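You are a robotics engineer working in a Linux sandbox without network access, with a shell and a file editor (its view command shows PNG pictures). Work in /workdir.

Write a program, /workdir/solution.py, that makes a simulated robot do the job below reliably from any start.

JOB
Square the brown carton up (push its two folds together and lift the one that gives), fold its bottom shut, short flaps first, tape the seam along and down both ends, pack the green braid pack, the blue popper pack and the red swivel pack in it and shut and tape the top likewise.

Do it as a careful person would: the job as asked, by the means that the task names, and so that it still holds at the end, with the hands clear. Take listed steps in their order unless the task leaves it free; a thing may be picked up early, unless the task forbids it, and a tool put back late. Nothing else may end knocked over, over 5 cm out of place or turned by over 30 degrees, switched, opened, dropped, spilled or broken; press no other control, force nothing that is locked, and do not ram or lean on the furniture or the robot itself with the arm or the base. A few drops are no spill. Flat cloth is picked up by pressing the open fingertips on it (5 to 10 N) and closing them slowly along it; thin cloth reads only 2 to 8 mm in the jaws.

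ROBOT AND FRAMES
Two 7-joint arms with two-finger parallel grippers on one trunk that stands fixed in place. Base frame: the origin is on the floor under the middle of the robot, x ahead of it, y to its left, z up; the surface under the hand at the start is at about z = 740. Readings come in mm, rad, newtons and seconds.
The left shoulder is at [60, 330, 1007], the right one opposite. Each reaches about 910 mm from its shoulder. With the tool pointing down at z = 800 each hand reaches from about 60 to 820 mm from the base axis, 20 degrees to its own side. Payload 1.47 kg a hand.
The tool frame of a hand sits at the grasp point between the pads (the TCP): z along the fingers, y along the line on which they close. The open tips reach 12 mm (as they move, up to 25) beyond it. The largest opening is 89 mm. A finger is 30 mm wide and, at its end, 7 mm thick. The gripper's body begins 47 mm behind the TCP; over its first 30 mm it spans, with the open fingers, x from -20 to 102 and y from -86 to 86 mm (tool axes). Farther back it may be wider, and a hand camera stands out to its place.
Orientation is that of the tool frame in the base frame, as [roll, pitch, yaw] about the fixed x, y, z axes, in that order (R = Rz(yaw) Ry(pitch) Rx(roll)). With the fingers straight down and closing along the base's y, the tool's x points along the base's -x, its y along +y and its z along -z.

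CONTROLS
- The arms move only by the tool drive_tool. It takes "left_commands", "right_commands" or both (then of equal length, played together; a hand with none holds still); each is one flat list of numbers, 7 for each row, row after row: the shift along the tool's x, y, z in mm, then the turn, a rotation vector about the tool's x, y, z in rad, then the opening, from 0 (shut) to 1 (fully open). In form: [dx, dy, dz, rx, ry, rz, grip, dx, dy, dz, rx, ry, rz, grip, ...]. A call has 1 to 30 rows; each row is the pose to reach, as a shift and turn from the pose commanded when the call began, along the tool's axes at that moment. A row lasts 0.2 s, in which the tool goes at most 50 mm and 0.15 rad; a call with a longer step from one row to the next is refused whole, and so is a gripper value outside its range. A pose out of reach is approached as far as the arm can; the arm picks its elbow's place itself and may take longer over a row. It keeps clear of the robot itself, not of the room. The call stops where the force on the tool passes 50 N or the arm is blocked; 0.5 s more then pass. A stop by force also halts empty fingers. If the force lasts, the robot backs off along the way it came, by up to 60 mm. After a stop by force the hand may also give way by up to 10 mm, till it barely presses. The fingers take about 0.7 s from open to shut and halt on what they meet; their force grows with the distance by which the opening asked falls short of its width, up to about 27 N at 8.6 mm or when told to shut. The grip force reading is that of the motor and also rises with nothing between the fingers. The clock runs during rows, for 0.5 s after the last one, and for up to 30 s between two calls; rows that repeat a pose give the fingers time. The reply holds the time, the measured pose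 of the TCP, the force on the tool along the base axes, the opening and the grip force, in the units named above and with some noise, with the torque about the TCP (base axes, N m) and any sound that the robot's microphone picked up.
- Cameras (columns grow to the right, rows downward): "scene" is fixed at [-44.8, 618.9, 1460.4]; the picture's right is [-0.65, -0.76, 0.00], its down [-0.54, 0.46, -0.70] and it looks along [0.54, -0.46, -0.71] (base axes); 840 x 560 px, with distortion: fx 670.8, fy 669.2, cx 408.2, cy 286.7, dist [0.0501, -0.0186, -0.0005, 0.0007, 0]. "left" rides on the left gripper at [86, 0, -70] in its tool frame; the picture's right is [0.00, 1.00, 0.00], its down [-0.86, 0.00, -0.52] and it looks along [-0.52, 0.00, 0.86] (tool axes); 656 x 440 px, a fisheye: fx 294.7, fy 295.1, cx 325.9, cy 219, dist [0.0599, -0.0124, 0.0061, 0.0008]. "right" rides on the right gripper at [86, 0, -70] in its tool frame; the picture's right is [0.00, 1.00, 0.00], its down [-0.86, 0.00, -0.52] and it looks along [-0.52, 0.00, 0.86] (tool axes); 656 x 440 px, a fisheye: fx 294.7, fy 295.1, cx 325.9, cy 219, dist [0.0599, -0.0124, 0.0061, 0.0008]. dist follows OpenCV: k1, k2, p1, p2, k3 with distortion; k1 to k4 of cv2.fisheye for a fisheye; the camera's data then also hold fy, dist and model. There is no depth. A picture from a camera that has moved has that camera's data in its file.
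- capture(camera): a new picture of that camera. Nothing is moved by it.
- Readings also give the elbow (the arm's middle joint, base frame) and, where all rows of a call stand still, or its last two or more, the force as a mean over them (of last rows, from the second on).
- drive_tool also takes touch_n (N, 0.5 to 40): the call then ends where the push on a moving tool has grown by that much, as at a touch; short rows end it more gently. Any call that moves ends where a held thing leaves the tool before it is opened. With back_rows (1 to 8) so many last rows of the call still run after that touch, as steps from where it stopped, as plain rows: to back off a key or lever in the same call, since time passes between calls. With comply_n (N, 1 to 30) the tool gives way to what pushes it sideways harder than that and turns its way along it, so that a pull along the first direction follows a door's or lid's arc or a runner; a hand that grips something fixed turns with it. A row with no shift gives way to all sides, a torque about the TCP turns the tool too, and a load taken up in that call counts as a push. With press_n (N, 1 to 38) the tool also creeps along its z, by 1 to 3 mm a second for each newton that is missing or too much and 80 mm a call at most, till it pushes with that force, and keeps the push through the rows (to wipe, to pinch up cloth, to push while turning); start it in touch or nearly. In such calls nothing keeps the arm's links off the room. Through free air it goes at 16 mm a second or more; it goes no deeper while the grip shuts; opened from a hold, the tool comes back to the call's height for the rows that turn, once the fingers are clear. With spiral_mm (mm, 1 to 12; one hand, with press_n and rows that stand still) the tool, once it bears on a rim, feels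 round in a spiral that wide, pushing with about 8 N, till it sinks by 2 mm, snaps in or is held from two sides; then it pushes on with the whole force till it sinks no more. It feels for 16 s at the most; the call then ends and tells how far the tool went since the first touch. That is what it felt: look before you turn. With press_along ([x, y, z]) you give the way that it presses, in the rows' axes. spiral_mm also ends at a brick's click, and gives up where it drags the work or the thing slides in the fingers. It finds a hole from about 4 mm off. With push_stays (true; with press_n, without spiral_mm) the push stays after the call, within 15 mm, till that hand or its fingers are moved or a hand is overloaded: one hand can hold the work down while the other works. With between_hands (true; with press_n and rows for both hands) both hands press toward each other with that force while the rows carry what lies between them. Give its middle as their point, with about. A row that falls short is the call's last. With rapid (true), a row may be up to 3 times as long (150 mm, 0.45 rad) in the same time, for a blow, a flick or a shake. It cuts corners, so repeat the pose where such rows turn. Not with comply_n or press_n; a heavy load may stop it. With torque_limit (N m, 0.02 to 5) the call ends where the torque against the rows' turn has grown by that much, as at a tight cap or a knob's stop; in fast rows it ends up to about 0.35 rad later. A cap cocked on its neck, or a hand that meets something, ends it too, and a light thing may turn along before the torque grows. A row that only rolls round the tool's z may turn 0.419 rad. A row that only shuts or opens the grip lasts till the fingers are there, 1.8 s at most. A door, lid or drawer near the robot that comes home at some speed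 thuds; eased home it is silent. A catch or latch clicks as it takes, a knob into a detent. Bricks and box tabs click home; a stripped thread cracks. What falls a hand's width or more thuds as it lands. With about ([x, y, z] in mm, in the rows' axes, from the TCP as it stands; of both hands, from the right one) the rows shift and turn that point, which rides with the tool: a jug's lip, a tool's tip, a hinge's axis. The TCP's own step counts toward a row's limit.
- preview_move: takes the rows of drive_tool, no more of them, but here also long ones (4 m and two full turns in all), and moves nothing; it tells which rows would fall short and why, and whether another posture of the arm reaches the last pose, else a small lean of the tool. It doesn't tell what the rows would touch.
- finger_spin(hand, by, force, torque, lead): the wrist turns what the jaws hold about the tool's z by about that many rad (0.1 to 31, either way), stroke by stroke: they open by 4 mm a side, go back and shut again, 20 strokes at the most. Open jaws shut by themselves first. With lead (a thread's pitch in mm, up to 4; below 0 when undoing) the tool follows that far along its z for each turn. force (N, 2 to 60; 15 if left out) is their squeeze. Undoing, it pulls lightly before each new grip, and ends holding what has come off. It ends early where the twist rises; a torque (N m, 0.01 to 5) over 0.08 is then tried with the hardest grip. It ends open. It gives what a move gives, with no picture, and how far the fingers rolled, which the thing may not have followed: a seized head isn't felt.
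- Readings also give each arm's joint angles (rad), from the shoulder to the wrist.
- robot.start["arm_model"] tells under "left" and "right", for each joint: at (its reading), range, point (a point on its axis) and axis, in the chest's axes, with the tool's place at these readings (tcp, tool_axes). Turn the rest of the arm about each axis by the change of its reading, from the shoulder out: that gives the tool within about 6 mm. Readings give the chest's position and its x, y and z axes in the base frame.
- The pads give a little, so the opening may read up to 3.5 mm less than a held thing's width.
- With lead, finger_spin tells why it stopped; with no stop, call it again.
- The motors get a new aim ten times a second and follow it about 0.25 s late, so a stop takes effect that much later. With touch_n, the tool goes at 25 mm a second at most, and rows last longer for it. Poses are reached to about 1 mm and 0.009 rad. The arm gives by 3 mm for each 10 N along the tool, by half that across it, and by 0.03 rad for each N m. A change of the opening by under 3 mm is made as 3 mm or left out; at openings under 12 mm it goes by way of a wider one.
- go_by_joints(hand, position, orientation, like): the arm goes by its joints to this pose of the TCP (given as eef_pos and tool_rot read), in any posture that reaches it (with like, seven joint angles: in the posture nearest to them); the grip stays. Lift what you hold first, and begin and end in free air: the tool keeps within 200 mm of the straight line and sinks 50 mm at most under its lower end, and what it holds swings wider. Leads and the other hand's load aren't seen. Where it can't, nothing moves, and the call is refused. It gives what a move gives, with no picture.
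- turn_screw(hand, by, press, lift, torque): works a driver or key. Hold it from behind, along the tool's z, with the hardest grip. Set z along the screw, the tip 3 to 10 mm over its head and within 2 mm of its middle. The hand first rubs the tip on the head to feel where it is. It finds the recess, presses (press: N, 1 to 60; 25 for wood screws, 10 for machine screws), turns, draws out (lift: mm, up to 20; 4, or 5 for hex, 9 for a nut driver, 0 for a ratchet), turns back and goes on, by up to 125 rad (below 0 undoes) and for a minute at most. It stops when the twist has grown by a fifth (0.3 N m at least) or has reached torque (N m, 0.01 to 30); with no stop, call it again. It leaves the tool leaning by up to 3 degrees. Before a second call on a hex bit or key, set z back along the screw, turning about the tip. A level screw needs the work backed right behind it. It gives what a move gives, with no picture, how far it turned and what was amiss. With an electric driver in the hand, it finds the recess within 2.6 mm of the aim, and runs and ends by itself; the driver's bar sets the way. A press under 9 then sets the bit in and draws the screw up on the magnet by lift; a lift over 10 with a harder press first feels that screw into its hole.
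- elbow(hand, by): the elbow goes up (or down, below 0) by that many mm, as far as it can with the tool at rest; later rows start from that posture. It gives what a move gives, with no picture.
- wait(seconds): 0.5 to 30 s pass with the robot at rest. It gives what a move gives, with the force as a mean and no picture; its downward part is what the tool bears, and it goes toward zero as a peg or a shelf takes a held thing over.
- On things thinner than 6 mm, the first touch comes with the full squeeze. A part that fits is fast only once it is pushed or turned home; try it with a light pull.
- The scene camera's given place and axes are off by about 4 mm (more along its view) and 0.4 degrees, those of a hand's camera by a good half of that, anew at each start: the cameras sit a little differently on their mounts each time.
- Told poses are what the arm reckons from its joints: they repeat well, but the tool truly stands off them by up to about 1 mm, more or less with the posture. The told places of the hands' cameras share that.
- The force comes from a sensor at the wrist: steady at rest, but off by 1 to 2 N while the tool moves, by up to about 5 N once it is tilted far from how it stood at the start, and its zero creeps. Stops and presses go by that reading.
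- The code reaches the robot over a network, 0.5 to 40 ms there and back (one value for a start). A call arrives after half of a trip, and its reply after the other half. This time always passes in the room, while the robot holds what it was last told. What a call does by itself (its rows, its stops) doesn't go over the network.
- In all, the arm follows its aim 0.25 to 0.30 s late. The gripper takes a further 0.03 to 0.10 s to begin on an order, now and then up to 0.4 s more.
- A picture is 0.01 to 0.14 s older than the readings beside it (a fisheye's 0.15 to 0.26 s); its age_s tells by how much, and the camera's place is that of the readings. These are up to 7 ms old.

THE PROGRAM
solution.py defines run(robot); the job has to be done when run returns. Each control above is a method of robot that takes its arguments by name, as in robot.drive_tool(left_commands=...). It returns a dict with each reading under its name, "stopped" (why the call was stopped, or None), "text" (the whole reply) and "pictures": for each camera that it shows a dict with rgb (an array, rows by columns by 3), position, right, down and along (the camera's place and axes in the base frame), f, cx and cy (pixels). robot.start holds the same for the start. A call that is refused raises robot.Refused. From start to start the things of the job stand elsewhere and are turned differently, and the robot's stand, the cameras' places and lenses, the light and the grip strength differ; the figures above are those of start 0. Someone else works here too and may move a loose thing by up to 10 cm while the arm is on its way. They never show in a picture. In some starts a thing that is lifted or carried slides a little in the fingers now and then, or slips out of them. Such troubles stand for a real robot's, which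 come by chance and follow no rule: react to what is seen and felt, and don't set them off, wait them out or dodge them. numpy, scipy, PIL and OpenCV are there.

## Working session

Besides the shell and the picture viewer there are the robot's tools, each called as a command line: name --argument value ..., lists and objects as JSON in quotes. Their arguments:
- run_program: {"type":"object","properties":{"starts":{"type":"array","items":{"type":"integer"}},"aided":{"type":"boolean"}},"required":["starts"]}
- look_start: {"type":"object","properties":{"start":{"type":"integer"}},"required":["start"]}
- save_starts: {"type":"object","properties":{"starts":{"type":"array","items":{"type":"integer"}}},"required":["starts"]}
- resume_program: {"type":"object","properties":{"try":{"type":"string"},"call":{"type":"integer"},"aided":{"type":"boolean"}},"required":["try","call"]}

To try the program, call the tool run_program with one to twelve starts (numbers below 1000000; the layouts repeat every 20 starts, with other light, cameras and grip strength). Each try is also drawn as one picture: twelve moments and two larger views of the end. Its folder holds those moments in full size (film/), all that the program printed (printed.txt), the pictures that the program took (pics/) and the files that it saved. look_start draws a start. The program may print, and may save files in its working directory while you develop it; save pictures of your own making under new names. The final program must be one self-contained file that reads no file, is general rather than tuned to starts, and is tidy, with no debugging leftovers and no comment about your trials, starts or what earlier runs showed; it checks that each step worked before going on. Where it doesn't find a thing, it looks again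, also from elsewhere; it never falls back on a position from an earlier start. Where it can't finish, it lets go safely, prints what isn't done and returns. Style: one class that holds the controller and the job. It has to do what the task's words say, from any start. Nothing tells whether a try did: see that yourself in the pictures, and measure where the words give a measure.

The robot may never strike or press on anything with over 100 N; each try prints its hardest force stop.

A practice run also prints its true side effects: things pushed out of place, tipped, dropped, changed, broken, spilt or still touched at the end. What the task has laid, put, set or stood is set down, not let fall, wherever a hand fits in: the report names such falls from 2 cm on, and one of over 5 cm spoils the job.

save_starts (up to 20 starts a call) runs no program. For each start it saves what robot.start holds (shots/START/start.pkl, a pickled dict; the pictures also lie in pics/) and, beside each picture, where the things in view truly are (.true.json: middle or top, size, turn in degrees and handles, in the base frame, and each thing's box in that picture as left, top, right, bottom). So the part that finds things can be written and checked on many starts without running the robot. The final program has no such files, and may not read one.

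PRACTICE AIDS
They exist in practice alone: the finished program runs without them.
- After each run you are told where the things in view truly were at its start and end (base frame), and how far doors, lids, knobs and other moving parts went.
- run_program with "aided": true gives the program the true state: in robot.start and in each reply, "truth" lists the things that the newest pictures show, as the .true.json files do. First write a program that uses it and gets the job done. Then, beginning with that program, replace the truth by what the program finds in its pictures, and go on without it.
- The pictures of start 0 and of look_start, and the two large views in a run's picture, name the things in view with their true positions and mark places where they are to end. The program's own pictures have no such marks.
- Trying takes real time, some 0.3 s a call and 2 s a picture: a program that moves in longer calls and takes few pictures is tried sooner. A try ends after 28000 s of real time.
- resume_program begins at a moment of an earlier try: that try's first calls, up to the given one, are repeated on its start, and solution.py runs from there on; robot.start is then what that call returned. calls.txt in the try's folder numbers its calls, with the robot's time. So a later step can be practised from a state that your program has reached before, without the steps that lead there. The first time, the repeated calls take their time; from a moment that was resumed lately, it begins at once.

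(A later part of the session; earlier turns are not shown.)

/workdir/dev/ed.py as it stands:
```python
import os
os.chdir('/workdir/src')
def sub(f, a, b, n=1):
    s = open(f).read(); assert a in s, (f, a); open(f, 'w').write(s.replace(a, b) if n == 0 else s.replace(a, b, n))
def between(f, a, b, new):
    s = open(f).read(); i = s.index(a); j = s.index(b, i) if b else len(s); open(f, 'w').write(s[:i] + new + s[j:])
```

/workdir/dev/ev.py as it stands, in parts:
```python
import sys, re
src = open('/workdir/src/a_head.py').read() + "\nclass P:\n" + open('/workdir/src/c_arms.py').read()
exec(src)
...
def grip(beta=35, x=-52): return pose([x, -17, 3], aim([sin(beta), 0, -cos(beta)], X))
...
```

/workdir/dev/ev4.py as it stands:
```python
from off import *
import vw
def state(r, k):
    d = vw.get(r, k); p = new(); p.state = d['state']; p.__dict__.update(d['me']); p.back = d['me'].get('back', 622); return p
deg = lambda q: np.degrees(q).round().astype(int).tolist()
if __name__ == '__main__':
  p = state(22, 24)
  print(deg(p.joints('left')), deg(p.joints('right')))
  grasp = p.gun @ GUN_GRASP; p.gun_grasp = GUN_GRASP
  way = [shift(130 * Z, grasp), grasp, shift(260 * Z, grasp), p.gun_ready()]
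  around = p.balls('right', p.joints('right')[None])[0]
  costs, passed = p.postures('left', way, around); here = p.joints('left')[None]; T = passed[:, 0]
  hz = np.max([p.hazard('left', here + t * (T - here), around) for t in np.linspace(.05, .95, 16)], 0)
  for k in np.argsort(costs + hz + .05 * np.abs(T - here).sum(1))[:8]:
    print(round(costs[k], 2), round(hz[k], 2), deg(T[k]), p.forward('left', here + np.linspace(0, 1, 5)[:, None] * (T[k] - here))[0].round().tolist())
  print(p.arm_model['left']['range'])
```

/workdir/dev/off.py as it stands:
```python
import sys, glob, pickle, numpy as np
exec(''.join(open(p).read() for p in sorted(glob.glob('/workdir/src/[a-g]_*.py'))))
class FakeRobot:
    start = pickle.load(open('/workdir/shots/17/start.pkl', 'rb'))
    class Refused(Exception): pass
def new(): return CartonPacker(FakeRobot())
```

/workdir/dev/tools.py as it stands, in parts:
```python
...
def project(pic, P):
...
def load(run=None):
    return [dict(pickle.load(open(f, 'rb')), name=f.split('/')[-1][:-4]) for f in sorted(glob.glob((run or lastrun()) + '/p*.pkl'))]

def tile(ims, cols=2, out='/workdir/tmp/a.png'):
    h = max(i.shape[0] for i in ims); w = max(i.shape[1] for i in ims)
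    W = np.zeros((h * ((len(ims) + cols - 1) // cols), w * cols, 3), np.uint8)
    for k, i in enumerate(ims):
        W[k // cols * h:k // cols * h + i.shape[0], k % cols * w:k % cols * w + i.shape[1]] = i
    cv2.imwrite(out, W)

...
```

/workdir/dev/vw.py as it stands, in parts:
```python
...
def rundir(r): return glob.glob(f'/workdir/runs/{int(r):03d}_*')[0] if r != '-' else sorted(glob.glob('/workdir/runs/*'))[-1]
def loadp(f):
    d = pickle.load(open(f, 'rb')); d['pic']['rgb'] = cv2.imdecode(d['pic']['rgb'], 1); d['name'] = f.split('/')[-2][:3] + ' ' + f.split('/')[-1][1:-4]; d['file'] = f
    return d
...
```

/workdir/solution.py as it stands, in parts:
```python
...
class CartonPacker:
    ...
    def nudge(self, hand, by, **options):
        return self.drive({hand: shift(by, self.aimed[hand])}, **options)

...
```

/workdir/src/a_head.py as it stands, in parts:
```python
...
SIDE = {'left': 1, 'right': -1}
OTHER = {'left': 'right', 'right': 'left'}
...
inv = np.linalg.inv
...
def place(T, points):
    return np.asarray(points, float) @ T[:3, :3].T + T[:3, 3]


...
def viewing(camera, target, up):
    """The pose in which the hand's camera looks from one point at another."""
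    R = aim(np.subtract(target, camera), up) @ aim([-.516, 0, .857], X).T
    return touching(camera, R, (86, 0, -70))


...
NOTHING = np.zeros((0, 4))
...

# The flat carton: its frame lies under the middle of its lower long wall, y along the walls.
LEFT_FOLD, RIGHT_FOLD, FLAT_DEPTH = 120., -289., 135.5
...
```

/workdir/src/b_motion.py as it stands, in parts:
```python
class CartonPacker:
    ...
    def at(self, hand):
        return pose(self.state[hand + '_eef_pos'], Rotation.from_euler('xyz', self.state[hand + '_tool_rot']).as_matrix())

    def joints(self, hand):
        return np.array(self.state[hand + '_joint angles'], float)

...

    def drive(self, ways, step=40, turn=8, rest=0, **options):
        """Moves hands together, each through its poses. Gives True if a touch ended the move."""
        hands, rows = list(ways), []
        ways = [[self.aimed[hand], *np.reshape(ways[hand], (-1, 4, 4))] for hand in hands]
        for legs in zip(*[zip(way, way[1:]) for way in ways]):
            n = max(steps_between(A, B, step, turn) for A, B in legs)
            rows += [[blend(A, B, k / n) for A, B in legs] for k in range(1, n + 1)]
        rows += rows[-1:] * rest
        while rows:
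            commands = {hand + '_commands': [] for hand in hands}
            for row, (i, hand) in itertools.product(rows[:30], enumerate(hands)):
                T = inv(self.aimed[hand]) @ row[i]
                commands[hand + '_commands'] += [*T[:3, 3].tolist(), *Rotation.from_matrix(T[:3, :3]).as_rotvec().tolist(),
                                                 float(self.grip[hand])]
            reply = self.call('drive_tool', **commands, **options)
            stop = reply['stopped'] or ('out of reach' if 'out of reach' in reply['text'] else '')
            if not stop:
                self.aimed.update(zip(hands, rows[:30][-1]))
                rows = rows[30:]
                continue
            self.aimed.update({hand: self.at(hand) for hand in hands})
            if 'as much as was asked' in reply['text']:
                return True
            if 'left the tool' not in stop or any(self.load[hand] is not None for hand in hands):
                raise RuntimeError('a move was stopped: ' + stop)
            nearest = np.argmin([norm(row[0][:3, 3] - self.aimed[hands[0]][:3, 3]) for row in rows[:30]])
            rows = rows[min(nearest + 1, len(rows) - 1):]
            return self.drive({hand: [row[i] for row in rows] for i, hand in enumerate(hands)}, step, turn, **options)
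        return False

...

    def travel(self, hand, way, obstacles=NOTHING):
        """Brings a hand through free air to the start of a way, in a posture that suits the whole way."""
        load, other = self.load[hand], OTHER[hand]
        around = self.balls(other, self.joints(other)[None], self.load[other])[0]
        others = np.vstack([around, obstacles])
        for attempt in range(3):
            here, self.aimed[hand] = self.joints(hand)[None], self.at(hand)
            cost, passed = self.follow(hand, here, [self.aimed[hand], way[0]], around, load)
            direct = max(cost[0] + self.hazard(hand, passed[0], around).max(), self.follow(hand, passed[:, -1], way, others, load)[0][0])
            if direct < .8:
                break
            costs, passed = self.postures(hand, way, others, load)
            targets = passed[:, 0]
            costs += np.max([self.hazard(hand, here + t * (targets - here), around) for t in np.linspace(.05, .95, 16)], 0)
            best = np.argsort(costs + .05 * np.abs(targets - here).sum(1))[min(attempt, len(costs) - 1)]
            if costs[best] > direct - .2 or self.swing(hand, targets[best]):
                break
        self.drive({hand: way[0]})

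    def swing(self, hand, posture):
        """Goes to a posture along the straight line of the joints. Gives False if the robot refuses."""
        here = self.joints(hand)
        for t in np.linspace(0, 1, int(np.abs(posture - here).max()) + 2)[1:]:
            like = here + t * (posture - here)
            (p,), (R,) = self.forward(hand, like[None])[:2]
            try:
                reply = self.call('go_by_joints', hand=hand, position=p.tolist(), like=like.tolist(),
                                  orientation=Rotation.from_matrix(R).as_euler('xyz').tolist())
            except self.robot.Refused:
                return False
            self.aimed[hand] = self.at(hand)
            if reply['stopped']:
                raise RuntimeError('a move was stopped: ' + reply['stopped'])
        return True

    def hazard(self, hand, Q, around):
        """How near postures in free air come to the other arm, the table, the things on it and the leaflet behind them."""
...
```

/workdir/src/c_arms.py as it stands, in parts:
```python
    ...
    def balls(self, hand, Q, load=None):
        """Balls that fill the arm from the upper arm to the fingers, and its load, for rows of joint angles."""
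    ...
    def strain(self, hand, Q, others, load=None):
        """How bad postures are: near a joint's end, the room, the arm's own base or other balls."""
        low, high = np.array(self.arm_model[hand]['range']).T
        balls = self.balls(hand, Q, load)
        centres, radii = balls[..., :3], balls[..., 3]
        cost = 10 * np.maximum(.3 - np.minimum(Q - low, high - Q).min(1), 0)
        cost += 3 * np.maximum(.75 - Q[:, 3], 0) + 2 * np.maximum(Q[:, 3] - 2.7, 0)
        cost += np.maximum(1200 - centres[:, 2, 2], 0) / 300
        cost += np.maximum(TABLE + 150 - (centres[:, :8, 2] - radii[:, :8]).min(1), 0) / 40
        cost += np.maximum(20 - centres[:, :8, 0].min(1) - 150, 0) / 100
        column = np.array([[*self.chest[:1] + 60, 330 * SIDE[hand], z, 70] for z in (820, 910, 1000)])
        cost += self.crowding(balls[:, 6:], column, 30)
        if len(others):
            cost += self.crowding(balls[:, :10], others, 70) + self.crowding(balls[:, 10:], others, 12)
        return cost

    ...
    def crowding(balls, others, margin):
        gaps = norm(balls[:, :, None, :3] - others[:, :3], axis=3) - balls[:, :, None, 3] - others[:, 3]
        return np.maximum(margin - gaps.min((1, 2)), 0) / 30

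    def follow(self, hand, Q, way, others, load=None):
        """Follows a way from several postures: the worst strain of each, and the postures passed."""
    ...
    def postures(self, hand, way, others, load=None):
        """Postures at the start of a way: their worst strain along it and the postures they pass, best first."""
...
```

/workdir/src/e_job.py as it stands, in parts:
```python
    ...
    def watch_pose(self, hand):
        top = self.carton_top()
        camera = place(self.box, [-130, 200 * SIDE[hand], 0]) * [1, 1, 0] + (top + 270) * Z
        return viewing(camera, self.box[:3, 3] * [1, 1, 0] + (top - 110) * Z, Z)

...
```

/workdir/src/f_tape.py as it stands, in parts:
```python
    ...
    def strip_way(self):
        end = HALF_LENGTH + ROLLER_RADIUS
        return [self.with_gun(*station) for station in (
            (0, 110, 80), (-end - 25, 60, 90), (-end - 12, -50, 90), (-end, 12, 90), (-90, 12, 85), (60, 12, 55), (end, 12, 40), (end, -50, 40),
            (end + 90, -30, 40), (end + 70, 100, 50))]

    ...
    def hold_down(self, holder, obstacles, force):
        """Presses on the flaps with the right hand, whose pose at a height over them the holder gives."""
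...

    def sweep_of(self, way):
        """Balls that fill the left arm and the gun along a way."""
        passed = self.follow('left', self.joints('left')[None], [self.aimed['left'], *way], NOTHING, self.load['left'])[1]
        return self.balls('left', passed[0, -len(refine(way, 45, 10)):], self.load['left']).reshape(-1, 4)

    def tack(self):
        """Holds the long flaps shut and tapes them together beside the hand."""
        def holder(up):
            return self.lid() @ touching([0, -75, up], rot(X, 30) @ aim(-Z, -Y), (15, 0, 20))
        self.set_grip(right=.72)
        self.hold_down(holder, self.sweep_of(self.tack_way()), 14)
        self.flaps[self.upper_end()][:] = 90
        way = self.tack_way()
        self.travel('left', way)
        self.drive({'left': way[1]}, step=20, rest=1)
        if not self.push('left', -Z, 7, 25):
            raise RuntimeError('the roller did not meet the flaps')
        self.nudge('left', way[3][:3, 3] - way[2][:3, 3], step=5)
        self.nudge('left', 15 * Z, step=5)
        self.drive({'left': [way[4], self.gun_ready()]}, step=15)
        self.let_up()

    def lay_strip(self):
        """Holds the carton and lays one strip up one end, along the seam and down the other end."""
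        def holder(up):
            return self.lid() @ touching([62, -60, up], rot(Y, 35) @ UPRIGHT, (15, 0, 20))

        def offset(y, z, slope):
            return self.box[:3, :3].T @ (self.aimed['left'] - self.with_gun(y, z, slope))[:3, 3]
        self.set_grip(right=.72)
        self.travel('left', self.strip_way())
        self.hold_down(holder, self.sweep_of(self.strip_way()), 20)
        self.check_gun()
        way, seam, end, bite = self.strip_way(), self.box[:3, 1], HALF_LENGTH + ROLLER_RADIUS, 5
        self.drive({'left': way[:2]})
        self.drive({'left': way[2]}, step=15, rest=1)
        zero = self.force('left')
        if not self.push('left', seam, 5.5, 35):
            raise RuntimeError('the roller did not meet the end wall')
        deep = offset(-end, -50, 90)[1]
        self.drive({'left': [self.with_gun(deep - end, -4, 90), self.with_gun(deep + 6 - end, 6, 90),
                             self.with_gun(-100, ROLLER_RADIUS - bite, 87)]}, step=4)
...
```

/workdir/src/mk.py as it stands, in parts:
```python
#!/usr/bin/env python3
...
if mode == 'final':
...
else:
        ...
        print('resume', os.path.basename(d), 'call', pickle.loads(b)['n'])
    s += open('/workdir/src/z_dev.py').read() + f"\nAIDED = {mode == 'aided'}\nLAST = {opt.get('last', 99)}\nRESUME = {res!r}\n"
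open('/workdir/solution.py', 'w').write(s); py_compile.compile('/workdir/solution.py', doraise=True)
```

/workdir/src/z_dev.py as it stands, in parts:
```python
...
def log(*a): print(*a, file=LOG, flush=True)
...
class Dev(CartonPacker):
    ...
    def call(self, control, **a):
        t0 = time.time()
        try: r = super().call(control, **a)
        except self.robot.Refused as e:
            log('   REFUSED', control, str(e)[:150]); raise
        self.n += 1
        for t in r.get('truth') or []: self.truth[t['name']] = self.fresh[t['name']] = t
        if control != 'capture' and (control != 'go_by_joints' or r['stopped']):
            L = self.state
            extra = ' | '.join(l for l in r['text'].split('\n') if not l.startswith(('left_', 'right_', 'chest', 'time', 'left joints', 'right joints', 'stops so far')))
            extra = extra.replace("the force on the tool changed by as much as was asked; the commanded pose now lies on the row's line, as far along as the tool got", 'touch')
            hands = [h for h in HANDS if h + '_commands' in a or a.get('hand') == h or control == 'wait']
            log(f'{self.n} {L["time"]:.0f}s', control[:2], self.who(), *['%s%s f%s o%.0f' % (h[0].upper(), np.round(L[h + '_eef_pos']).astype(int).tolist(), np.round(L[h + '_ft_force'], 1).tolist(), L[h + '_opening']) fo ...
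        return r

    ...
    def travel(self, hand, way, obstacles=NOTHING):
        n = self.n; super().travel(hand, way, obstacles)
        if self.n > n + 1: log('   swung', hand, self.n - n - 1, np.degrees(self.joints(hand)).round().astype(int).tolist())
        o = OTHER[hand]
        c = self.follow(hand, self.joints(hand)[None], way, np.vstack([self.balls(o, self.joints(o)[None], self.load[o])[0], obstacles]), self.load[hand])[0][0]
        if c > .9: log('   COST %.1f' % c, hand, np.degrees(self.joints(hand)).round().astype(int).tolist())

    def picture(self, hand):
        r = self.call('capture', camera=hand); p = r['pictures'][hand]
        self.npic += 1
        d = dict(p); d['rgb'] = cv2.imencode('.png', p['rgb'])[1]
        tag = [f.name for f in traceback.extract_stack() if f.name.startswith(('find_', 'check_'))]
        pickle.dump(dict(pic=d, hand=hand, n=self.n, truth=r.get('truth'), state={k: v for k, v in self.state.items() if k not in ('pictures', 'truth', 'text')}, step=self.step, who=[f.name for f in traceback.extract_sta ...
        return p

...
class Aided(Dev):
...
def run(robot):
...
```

View /workdir/runs/023_start17/film.png

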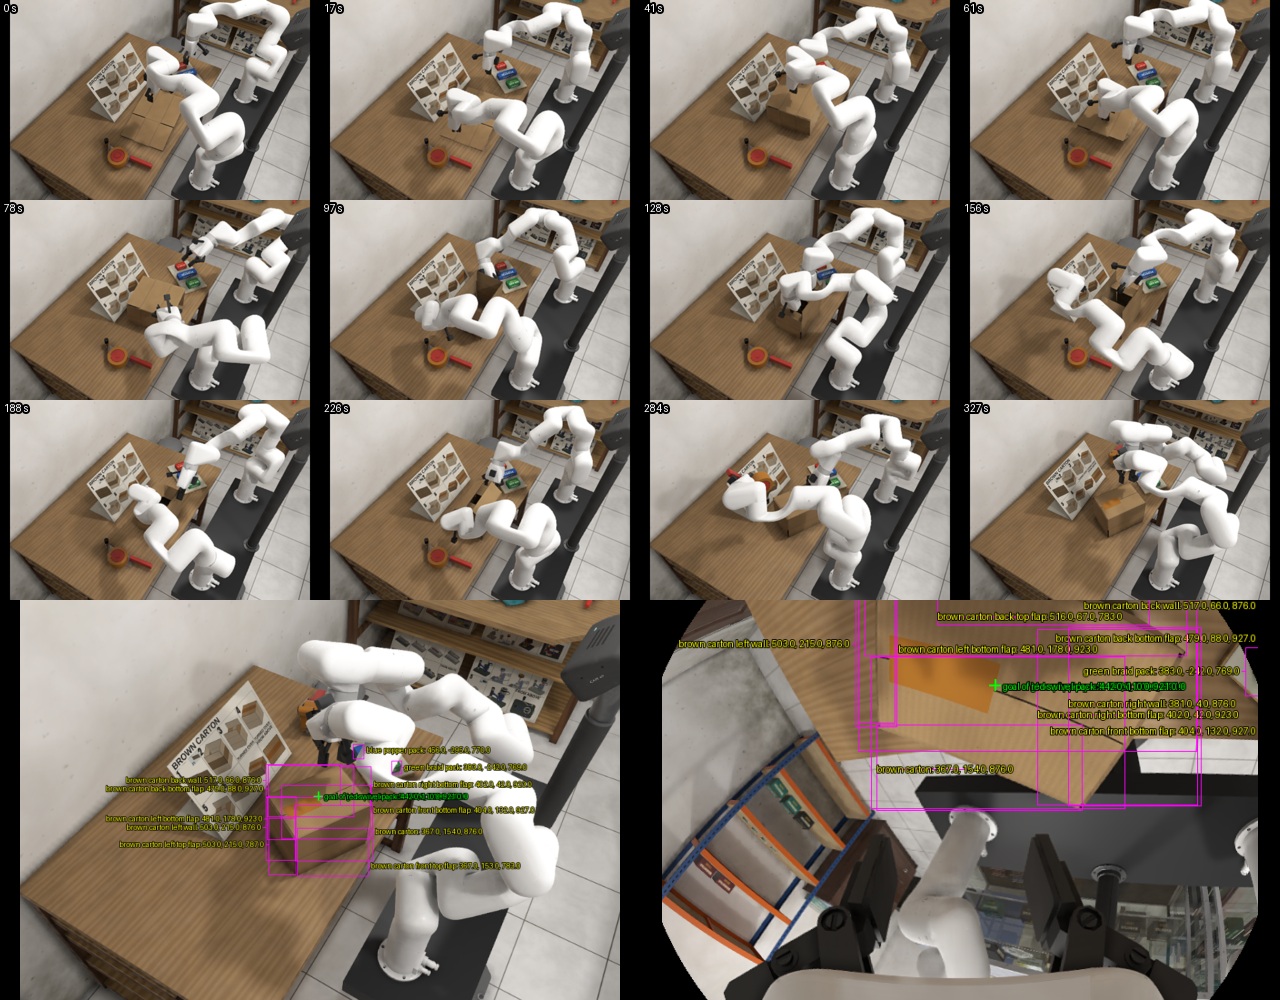

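```bash
cd /workdir/dev; cat > ev6.py <<'E'
from ev4 import *
import tools, cv2, glob
d = pickle.load(open('/workdir/shots/3/start.pkl', 'rb')); pic = d['pictures']['scene']
ims = []
for s in (3, 17):
    pic = pickle.load(open(f'/workdir/shots/{s}/start.pkl', 'rb'))['pictures']['scene']; pic.setdefault('model', 'pin')
    im = pic['rgb'][..., ::-1].copy()
    for x, c in ((0, (0, 0, 255)), (-100, (0, 255, 0)), (-200, (255, 0, 0))):
        for z in range(740, 1800, 100):
            u = tools.project(pic, [x, 0, z]); cv2.circle(im, tuple(int(a) for a in u), 3, c, -1)
    ims.append(im)
vw.tile(ims, 2)
E
python3 ev6.py
```

```text
(no output)
```

View /workdir/tmp/a.png

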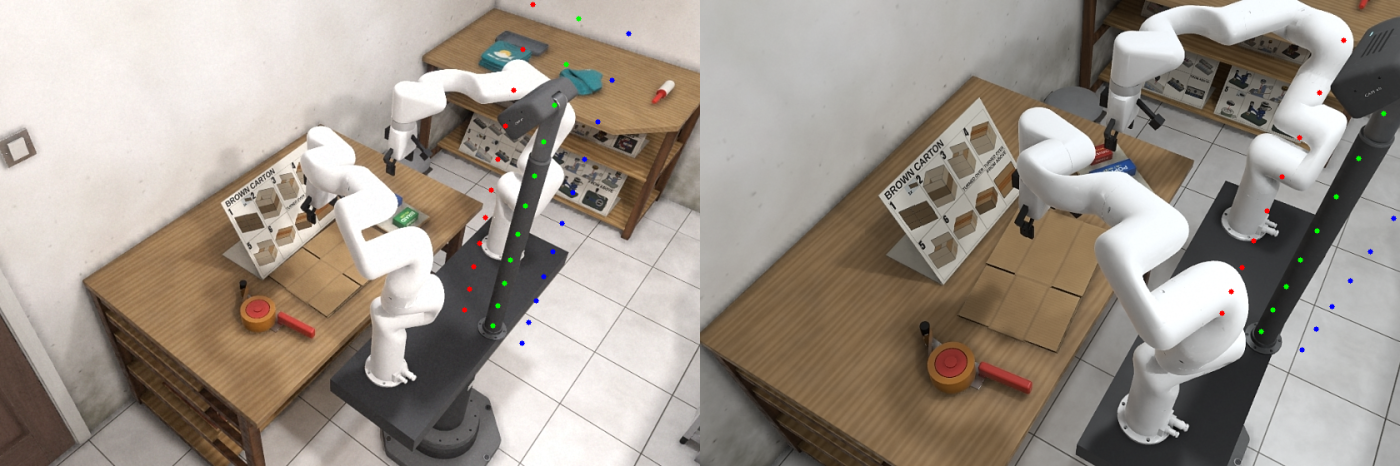

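```bash
cd /workdir/dev; python3 - <<'E'
from ed import *
sub('a_head.py', "# The flat carton:", """# The mast between the arms, with its head.
MAST_BALLS = np.array([[-100, 0, z, 35] for z in range(800, 1500, 70)] + [[-80, 0, 1540, 60], [-10, 0, 1530, 60]], float)

# The flat carton:""")
sub('c_arms.py', "        cost += np.maximum(20 - centres[:, :8, 0].min(1) - 150, 0) / 100\n", "        cost += self.crowding(balls, MAST_BALLS, 50) + np.maximum(-Q[:, 5] - .5, 0) / 2\n")
between('b_motion.py', '    def travel(', '    def swing(', '''    def travel(self, hand, way, obstacles=NOTHING):
        """Brings a hand through free air to the start of a way, in a posture that suits the whole way."""
        load, other = self.load[hand], OTHER[hand]
        around = self.balls(other, self.joints(other)[None], self.load[other])[0]
        others = np.vstack([around, obstacles])
        here, self.aimed[hand] = self.joints(hand)[None], self.at(hand)
        cost, passed = self.follow(hand, here, [self.aimed[hand], way[0]], around, load)
        direct = max(cost[0] + self.hazard(hand, passed[0], around).max(), self.follow(hand, passed[:, -1], way, others, load)[0][0])
        if not self.in_reach(hand, way):
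            direct = np.inf
        if direct > .9:
            costs, passed = self.postures(hand, way, others, load)
            targets = passed[:, 0]
            for _ in range(8):
                here = self.joints(hand)[None]
                total = costs + np.max([self.hazard(hand, here + t * (targets - here), around) for t in np.linspace(.05, .95, 16)], 0)
                best = np.argmin(total + .05 * np.abs(targets - here).sum(1))
                if total[best] > direct - .3:
                    break
                if total[best] > 30:
                    raise RuntimeError(f'the {hand} arm finds no way')
                if self.swing(hand, targets[best]) and self.in_reach(hand, way):
                    break
                costs, direct = costs + 5 * (np.abs(targets - targets[best]).max(1) < .3), np.inf
        self.drive({hand: way[0]})

    def in_reach(self, hand, way):
        rows = [v for T in way for v in self.row(hand, T)]
        return 'fall short' not in self.robot.preview_move(**{hand + '_commands': rows})['text']

''')
sub('b_motion.py', '''            commands = {hand + '_commands': [] for hand in hands}
            for row, (i, hand) in itertools.product(rows[:30], enumerate(hands)):
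                T = inv(self.aimed[hand]) @ row[i]
                commands[hand + '_commands'] += [*T[:3, 3].tolist(), *Rotation.from_matrix(T[:3, :3]).as_rotvec().tolist(),
                                                 float(self.grip[hand])]
''', '''            commands = {hand + '_commands': [v for row in rows[:30] for v in self.row(hand, row[i])] for i, hand in enumerate(hands)}
''')
sub('b_motion.py', "    def drive(", '''    def row(self, hand, T):
        T = inv(self.aimed[hand]) @ T
        return [*T[:3, 3].tolist(), *Rotation.from_matrix(T[:3, :3]).as_rotvec().tolist(), float(self.grip[hand])]

    def drive(''')
sub('e_job.py', "        camera = place(self.box, [-130, 200 * SIDE[hand], 0]) * [1, 1, 0] + (top + 270) * Z\n        return viewing(camera, self.box[:3, 3] * [1, 1, 0] + (top - 110) * Z, Z)",
 "        middle = np.array([*self.box[:2, 3], top])\n        return viewing(middle + [-100, 210 * SIDE[hand], 270], middle - 110 * Z, Z)")
between('f_tape.py', "    def sweep_of(", "    def tack(", '''    def sweep_of(self, way):
        """Balls that fill the left arm and the gun along a way."""
        passed = self.postures('left', way, NOTHING, self.load['left'])[1]
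        return self.balls('left', passed[0], self.load['left']).reshape(-1, 4)

''')
sub('f_tape.py', "        self.travel('left', self.strip_way())\n        self.hold_down(holder, self.sweep_of(self.strip_way()), 20)\n", "        self.hold_down(holder, self.sweep_of(self.strip_way()), 20)\n        self.travel('left', self.strip_way())\n")
sub('z_dev.py', "    def picture(self, hand):", '''    def in_reach(self, hand, way):
        rows = [v for T in way for v in self.row(hand, T)]
        t = self.robot.preview_move(**{hand + '_commands': rows})['text']; self.n += 1
        if 'fall short' in t: log('   preview', t[:200])
        return 'fall short' not in t

    def picture(self, hand):''')
sub('z_dev.py', "n = self.n; super().travel(hand, way, obstacles)\n        if self.n > n + 1: log('   swung', hand, self.n - n - 1,", "n = self.n; super().travel(hand, way, obstacles)\n        if self.n > n + 2: log('   swung', hand, self.n - n - 2,")
E
cd ../src; ./mk.py aided from=22:5; tail -5 ../runs/024*/calls.txt; wc -l ../runs/024*/calls.txt
```

```text
resume 022_start17 call 120
143 272.2 s go_by_joints
144 273.4 s go_by_joints
145 275.1 s go_by_joints
146 276.1 s go_by_joints
147 277.2 s go_by_joints
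147 ../runs/024_start17/calls.txt
```

resume_program --try "022_start17" --call 120 --aided true

```text
start 17: the program ran to its end; ended at 347 s after 82 calls; force stops 0; side effects: parcel back bottom is still touched; tape gun is still touched; picture: runs/025_start17/film.png
truly, at the start (base frame, mm): brown carton middle [460.0, 193.0, 742.0], turned -82.0 degrees; green braid pack middle [383.0, -242.0, 769.0], turned 54.0 degrees; brown carton inside top [416.0, 188.0, 828.0], turned -82.0 degrees; blue popper pack middle [456.0, -295.0, 770.0], turned 54.0 degrees; red swivel pack middle [529.0, -347.0, 767.0], turned 54.0 degrees; order board middle [456.0, -295.0, 747.0], turned 54.0 degrees; brown carton right bottom flap middle [398.0, -22.0, 745.0], turned to -0.0 degrees (shut 90.0, open 0.0); brown carton left wall middle [455.0, 228.0, 749.0], turned to 2.0 degrees (shut 90.0, open 0.0); brown carton left bottom flap middle [366.0, 216.0, 749.0], turned to 0.0 degrees (shut 90.0, open 0.0); brown carton front bottom flap middle [367.0, 181.0, 742.0], turned to 0.0 degrees (shut 90.0, open 0.0); brown carton right wall middle [487.0, -10.0, 745.0], turned to 2.0 degrees (shut 90.0, open 0.0); brown carton back bottom flap middle [389.0, 13.0, 752.0], turned to 0.0 degrees (shut 90.0, open 0.0); brown carton left top flap middle [544.0, 240.0, 749.0], turned to 0.0 degrees (shut 90.0, open 0.0); brown carton back wall middle [482.0, 25.0, 752.0], turned to 178.0 degrees (shut 90.0, open 0.0); brown carton front top flap middle [553.0, 206.0, 742.0], turned to 0.0 degrees (shut 90.0, open 0.0); brown carton back top flap middle [575.0, 38.0, 752.0], turned to 0.0 degrees (shut 90.0, open 0.0)
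truly, at the end (base frame, mm): brown carton middle [389.0, 172.0, 876.0], turned -126.0 degrees; green braid pack middle [383.0, -242.0, 769.0], turned 54.0 degrees; brown carton inside top [459.0, 120.0, 921.0], turned -126.0 degrees; blue popper pack middle [456.0, -295.0, 770.0], turned 54.0 degrees; red swivel pack middle [529.0, -347.0, 767.0], turned 54.0 degrees; brown carton right bottom flap middle [413.0, 57.0, 923.0], turned to 89.8 degrees (shut 90.0, open 0.0); brown carton back bottom flap middle [494.0, 94.0, 927.0], turned to 90.1 degrees (shut 90.0, open 0.0); red tape gun middle [359.0, -35.0, 1020.0], turned -112.0 degrees; brown carton back wall middle [529.0, 69.0, 876.0], turned to 90.1 degrees (shut 90.0, open 0.0); brown carton right wall middle [387.0, 22.0, 876.0], turned to 89.9 degrees (shut 90.0, open 0.0); brown carton front bottom flap middle [424.0, 146.0, 927.0], turned to 90.0 degrees (shut 90.0, open 0.0); brown carton left bottom flap middle [506.0, 183.0, 923.0], turned to 89.8 degrees (shut 90.0, open 0.0); brown carton right top flap middle [387.0, 22.0, 787.0], turned to -0.0 degrees (shut 90.0, open 0.0); brown carton back top flap middle [529.0, 69.0, 783.0], turned to 0.6 degrees (shut 90.0, open 0.0); brown carton left wall middle [532.0, 218.0, 876.0], turned to 89.9 degrees (shut 90.0, open 0.0); brown carton front top flap middle [390.0, 171.0, 783.0], turned to 0.5 degrees (shut 90.0, open 0.0)
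truly, parts that move: brown carton right bottom flap turns from 90 (shut) to 0 (open) degrees: -0 at the start, -0 to 90 on the way, 89.8 at the end; brown carton left wall turns from 90 (shut) to 0 (open) degrees: 2 at the start, 2 to 89.9 on the way, 89.9 at the end; brown carton left bottom flap turns from 90 (shut) to 0 (open) degrees: 0 at the start, 0 to 90 on the way, 89.8 at the end; brown carton front bottom flap turns from 90 (shut) to 0 (open) degrees: 0 at the start, 0 to 90.3 on the way, 90 at the end; brown carton right wall turns from 90 (shut) to 0 (open) degrees: 2 at the start, 2 to 89.9 on the way, 89.9 at the end; brown carton back bottom flap turns from 90 (shut) to 0 (open) degrees: 0 at the start, 0 to 90.3 on the way, 90.1 at the end; brown carton left top flap turns from 90 (shut) to 0 (open) degrees: 0 at the start, 0 to 0 on the way, -0 at the end; brown carton back wall turns from 90 (shut) to 0 (open) degrees: 178 at the start, 90.1 to 178 on the way, 90.1 at the end
FAILED taping the bottom the roller did not meet the end wall
```

```bash
cd /workdir/dev; ./lg | cut -c1-170 | grep -v "travel:\|set_grip\|carry:" | tail -n +22 | head -130
```

```text
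159 293s dr tack/push:224 L[486, 190, 1119] f[0.6, 1.1, 3.4] o22  
160 298s dr tape/tack:719 L[533, 272, 1118] f[-0.4, 0.0, 2.2] o22  heard: rip, rip
161 300s dr tape/tack:720 L[533, 270, 1132] f[0.0, 0.4, -3.2] o22  
162 302s dr tape/tack:721 L[582, 356, 1238] f[-0.1, 0.0, -3.5] o22  heard: snap
163 304s dr tack/let_up:699 R[407, 48, 972] f[-0.3, 2.1, -0.9] o63  
164 305s dr tack/let_up:700 R[407, 47, 1082] f[-0.3, 2.1, -0.7] o63  
   box [442. 110.] -30.0 
   preview right hand would fall short: row 1, 2 (row 1: joint 6, 7 at its end (1 is at the shoulder); short by 64.0 mm and 0.89 rad; another posture of the arm reaches t
   swung right 4 [1, 33, 43, 66, 12, 101, 72]
   box [442. 110.] -30.0 
176 320s dr lay_strip/hold_down:692 R[465, 27, 1018] f[1.8, -0.5, -0.1] o63  
177 322s dr lay_strip/hold_down:694 R[463, 27, 957] f[1.5, -0.5, 0.0] o63  
178 324s dr hold_down/push:217 R[464, 27, 954] f[1.5, -0.8, 0.9] o63  stopped in row 3 (right hand): touch
179 325s dr hold_down/push:224 R[464, 28, 954] f[1.1, -1.5, 10.4] o64  
180 326s dr hold_down/push:224 R[464, 28, 953] f[-0.9, -2.8, 19.7] o65  
   swung left 3 [-28, -45, 30, 120, 51, 67, 149]
   COST 2.3 left [-28, -45, 30, 120, 51, 67, 149]
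   gun err [-0.4 -0.5 -0.1] [array([-93.6, -17.2,   0. ])]
187 332s dr tape/lay_strip:736 L[344, -56, 1183] f[0.2, 0.6, -3.8] o22  
188 334s dr tape/lay_strip:737 L[351, -45, 1073] f[-0.2, 0.4, -4.0] o22  
189 336s dr lay_strip/push:217 L[357, -34, 1074] f[-0.8, -0.6, -3.5] o22 <w90 90,90,90,90 [368, 154, 876] -30/90> heard: rip | stopped in row 7 (left hand): touch
190 337s dr lay_strip/push:224 L[359, -33, 1074] f[-1.7, -1.6, -3.4] o22 <w90 90,90,90,90 [368, 155, 876] -30/90> 
191 338s dr lay_strip/push:224 L[359, -31, 1074] f[-1.3, -1.9, -3.4] o22 <w90 90,90,90,90 [370, 157, 876] -31/90> 
192 339s dr lay_strip/push:224 L[360, -30, 1074] f[-1.7, -2.1, -3.6] o22 <w90 90,90,90,90 [371, 157, 876] -31/90> 
193 340s dr lay_strip/push:224 L[361, -29, 1074] f[-1.9, -2.0, -3.3] o22 <w90 90,90,90,90 [372, 158, 876] -31/90> 
194 341s dr lay_strip/push:224 L[362, -27, 1074] f[-1.4, -1.8, -3.7] o22 <w90 90,90,90,90 [376, 161, 876] -32/90> 
195 342s dr lay_strip/push:224 L[362, -26, 1074] f[-2.1, -2.4, -3.5] o22 <w90 90,90,90,90 [376, 162, 876] -33/90> 
196 343s dr lay_strip/push:224 L[363, -25, 1073] f[-1.6, -2.1, -4.0] o22 <w90 90,90,90,90 [377, 163, 876] -33/90> 
197 344s dr lay_strip/push:224 L[364, -23, 1073] f[-1.8, -1.8, -3.7] o22 <w90 90,90,90,90 [382, 166, 876] -34/90> 
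198 345s dr lay_strip/push:224 L[365, -22, 1073] f[-2.0, -2.1, -3.5] o22  
199 346s dr lay_strip/push:224 L[366, -20, 1073] f[-2.0, -1.8, -3.6] o22 <w90 90,90,90,90 [387, 169, 876] -36/90> 
200 346s dr lay_strip/push:224 L[366, -19, 1073] f[-2.3, -2.3, -3.5] o22 <w90 90,90,90,90 [387, 170, 876] -36/90> 
201 347s dr lay_strip/push:224 L[367, -18, 1073] f[-1.8, -2.4, -3.7] o22 <w90 90,90,90,90 [389, 172, 876] -36/90> 
FAILED taping the bottom the roller did not meet the end wall
FAILED taping the bottom the roller did not meet the end wall
```

```bash
cd /workdir/dev; python3 - <<'E'
import vw, glob
for f in sorted(glob.glob(vw.rundir(25) + '/p*.pkl'))[-2:]:
    d = vw.loadp(f); print(d['name'], d['state']['right_ft_force'], d['state']['right_eef_pos'])
E
```

```text
025 006_right_find_box [1.6, -0.4, 0.0] [464.6, 27.3, 1083.1]
025 007_left_check_gun [-0.4, -2.6, 19.5] [464.7, 27.9, 953.1]
```

```bash
cd /workdir/dev; python3 - <<'E'
from ed import *
sub('z_dev.py', "or control == 'wait']", "or control == 'wait' or (L[h + '_ft_force'][2] > 5)]")
E
cd ../src; sed -n 184,188p ../runs/025*/calls.txt; cat > ../dev/exp.py <<'E'
#!/usr/bin/env python3
"""exp.py RUN PIC  < body : solution that restores the state kept with a picture, then runs body"""
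import sys, os, pickle, base64, glob, subprocess
sys.path.insert(0, '/workdir/dev')
d = pickle.load(open(glob.glob(f'/workdir/runs/{int(sys.argv[1]):03d}_*/p{int(sys.argv[2]):03d}_*')[0], 'rb'))
subprocess.run(['/workdir/src/mk.py', 'aided'])
st = dict(d['me'], k=0, n=d['n'], truth={t['name']: t for t in d['truth'] or []})
body = ''.join('    ' + l for l in sys.stdin)
open('/workdir/solution.py', 'a').write(f"RESUME = {base64.b64encode(pickle.dumps(st)).decode()!r}\n\ndef run(robot):\n    self = Aided(robot)\n{body}")
print('resume call', d['n'])
E
chmod +x ../dev/exp.py; ../dev/exp.py 25 7 <<'E'
way, seam = self.strip_way(), self.box[:3, 1]
self.drive({'left': way[:2]}); self.drive({'left': way[2]}, step=15, rest=1)
self.nudge('left', 11 * seam, step=3)
for k in range(5):
    self.nudge('left', 3 * seam, step=3); self.call('wait', seconds=3); log(self.state['right_ft_torque'])
self.picture('right')
self.nudge('left', -20 * seam, step=3)
E
```

```text
184 329.4 s preview_move
185 330.1 s drive_tool
186 330.2 s capture
187 332.2 s drive_tool
188 334.5 s drive_tool
resume call 186
```

resume_program --try "025_start17" --call 186 --aided true

```text
start 17: the program ran to its end; ended at 356 s after 15 calls; force stops 0; side effects: parcel back bottom is still touched; tape gun is still touched; picture: runs/026_start17/film.png
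truly, at the start (base frame, mm): brown carton middle [460.0, 193.0, 742.0], turned -82.0 degrees; green braid pack middle [383.0, -242.0, 769.0], turned 54.0 degrees; brown carton inside top [416.0, 188.0, 828.0], turned -82.0 degrees; blue popper pack middle [456.0, -295.0, 770.0], turned 54.0 degrees; red swivel pack middle [529.0, -347.0, 767.0], turned 54.0 degrees; order board middle [456.0, -295.0, 747.0], turned 54.0 degrees; brown carton right bottom flap middle [398.0, -22.0, 745.0], turned to -0.0 degrees (shut 90.0, open 0.0); brown carton left wall middle [455.0, 228.0, 749.0], turned to 2.0 degrees (shut 90.0, open 0.0); brown carton left bottom flap middle [366.0, 216.0, 749.0], turned to 0.0 degrees (shut 90.0, open 0.0); brown carton front bottom flap middle [367.0, 181.0, 742.0], turned to 0.0 degrees (shut 90.0, open 0.0); brown carton right wall middle [487.0, -10.0, 745.0], turned to 2.0 degrees (shut 90.0, open 0.0); brown carton back bottom flap middle [389.0, 13.0, 752.0], turned to 0.0 degrees (shut 90.0, open 0.0); brown carton left top flap middle [544.0, 240.0, 749.0], turned to 0.0 degrees (shut 90.0, open 0.0); brown carton back wall middle [482.0, 25.0, 752.0], turned to 178.0 degrees (shut 90.0, open 0.0); brown carton front top flap middle [553.0, 206.0, 742.0], turned to 0.0 degrees (shut 90.0, open 0.0); brown carton back top flap middle [575.0, 38.0, 752.0], turned to 0.0 degrees (shut 90.0, open 0.0)
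truly, at the end (base frame, mm): brown carton middle [369.0, 154.0, 876.0], turned -120.0 degrees; green braid pack middle [383.0, -242.0, 769.0], turned 54.0 degrees; brown carton inside top [444.0, 110.0, 921.0], turned -120.0 degrees; blue popper pack middle [456.0, -295.0, 770.0], turned 54.0 degrees; red swivel pack middle [529.0, -347.0, 767.0], turned 54.0 degrees; brown carton back bottom flap middle [481.0, 88.0, 927.0], turned to 90.1 degrees (shut 90.0, open 0.0); brown carton right bottom flap middle [404.0, 42.0, 923.0], turned to 89.9 degrees (shut 90.0, open 0.0); red tape gun middle [347.0, -56.0, 1021.0], turned -50.0 degrees; brown carton back wall middle [518.0, 66.0, 876.0], turned to 90.1 degrees (shut 90.0, open 0.0); brown carton right wall middle [382.0, 5.0, 876.0], turned to 89.9 degrees (shut 90.0, open 0.0); brown carton front bottom flap middle [406.0, 132.0, 927.0], turned to 90.0 degrees (shut 90.0, open 0.0); brown carton left bottom flap middle [483.0, 178.0, 923.0], turned to 89.9 degrees (shut 90.0, open 0.0); brown carton back top flap middle [517.0, 67.0, 783.0], turned to 2.0 degrees (shut 90.0, open 0.0); brown carton right top flap middle [382.0, 5.0, 787.0], turned to -0.0 degrees (shut 90.0, open 0.0); brown carton left wall middle [505.0, 215.0, 876.0], turned to 89.9 degrees (shut 90.0, open 0.0); brown carton front top flap middle [369.0, 154.0, 783.0], turned to 0.1 degrees (shut 90.0, open 0.0)
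truly, parts that move: brown carton right bottom flap turns from 90 (shut) to 0 (open) degrees: -0 at the start, -0 to 90 on the way, 89.9 at the end; brown carton left wall turns from 90 (shut) to 0 (open) degrees: 2 at the start, 2 to 89.9 on the way, 89.9 at the end; brown carton left bottom flap turns from 90 (shut) to 0 (open) degrees: 0 at the start, 0 to 90 on the way, 89.9 at the end; brown carton front bottom flap turns from 90 (shut) to 0 (open) degrees: 0 at the start, 0 to 90.3 on the way, 90 at the end; brown carton right wall turns from 90 (shut) to 0 (open) degrees: 2 at the start, 2 to 89.9 on the way, 89.9 at the end; brown carton back bottom flap turns from 90 (shut) to 0 (open) degrees: 0 at the start, 0 to 90.3 on the way, 90.1 at the end; brown carton left top flap turns from 90 (shut) to 0 (open) degrees: 0 at the start, 0 to 0 on the way, -0 at the end; brown carton back wall turns from 90 (shut) to 0 (open) degrees: 178 at the start, 90.1 to 178 on the way, 90.1 at the end
```

```bash
cd /workdir/dev; ./lg | cut -c1-190; python3 vw.py 1 1
```

```text
187 329s dr _run_module_:203 L[344, -57, 1184] f[-0.2, 0.8, -3.5] o22 R[465, 27, 953] f[0.0, -2.2, 19.3] o65 <w90 90,90,90,90 [368, 153, 876] -30/90> 
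188 331s dr _run_module_:203 L[351, -45, 1074] f[-0.3, 0.5, -3.8] o22 R[465, 27, 953] f[-0.2, -2.2, 19.4] o65  
189 333s dr _run_module_:203 L[357, -36, 1074] f[-0.8, -1.0, -3.6] o22 R[465, 27, 953] f[-0.1, -2.1, 19.2] o65  
190 333s dr _run_module_:203 L[358, -34, 1074] f[-1.6, -2.1, -3.4] o22 R[465, 27, 953] f[-0.1, -2.2, 19.3] o65  
191 337s wa _run_module_:203 L[358, -34, 1074] f[-1.5, -2.2, -3.4] o22 R[465, 27, 953] f[0.0, -2.2, 19.3] o65  
[-0.24, 0.38, 0.07]
192 338s dr _run_module_:203 L[359, -32, 1075] f[-2.2, -3.0, -3.2] o22 R[465, 27, 953] f[-0.1, -2.2, 19.2] o65  heard: rip
193 341s wa _run_module_:203 L[359, -32, 1074] f[-2.1, -2.9, -3.5] o22 R[465, 27, 953] f[-0.1, -2.2, 19.3] o65  
[-0.22, 0.37, 0.05]
194 342s dr _run_module_:203 L[360, -30, 1075] f[-3.0, -4.0, -3.4] o22 R[465, 27, 953] f[-0.1, -2.2, 19.2] o65  
195 345s wa _run_module_:203 L[360, -30, 1075] f[-2.7, -3.7, -3.8] o22 R[465, 27, 953] f[-0.1, -2.0, 19.2] o65  
[-0.23, 0.36, 0.04]
196 346s dr _run_module_:203 L[361, -28, 1075] f[-3.1, -5.4, -3.0] o22 R[465, 27, 953] f[0.2, -1.9, 19.1] o65  
197 350s wa _run_module_:203 L[361, -28, 1075] f[-3.1, -4.9, -3.6] o22 R[465, 27, 953] f[0.3, -1.8, 18.9] o65  
[-0.21, 0.36, -0.01]
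198 350s dr _run_module_:203 L[362, -26, 1075] f[-3.7, -5.6, -3.3] o22 R[466, 28, 953] f[0.6, -1.4, 18.9] o65 <w90 90,90,90,90 [369, 154, 876] -30/90> 
199 354s wa _run_module_:203 L[362, -26, 1075] f[-3.9, -5.5, -3.3] o22 R[466, 28, 953] f[0.7, -1.4, 18.7] o65  
[-0.17, 0.33, -0.05]
201 356s dr _run_module_:203 L[354, -40, 1074] f[-0.3, 0.4, -3.8] o22 R[466, 28, 953] f[0.4, -1.5, 18.8] o65  
```

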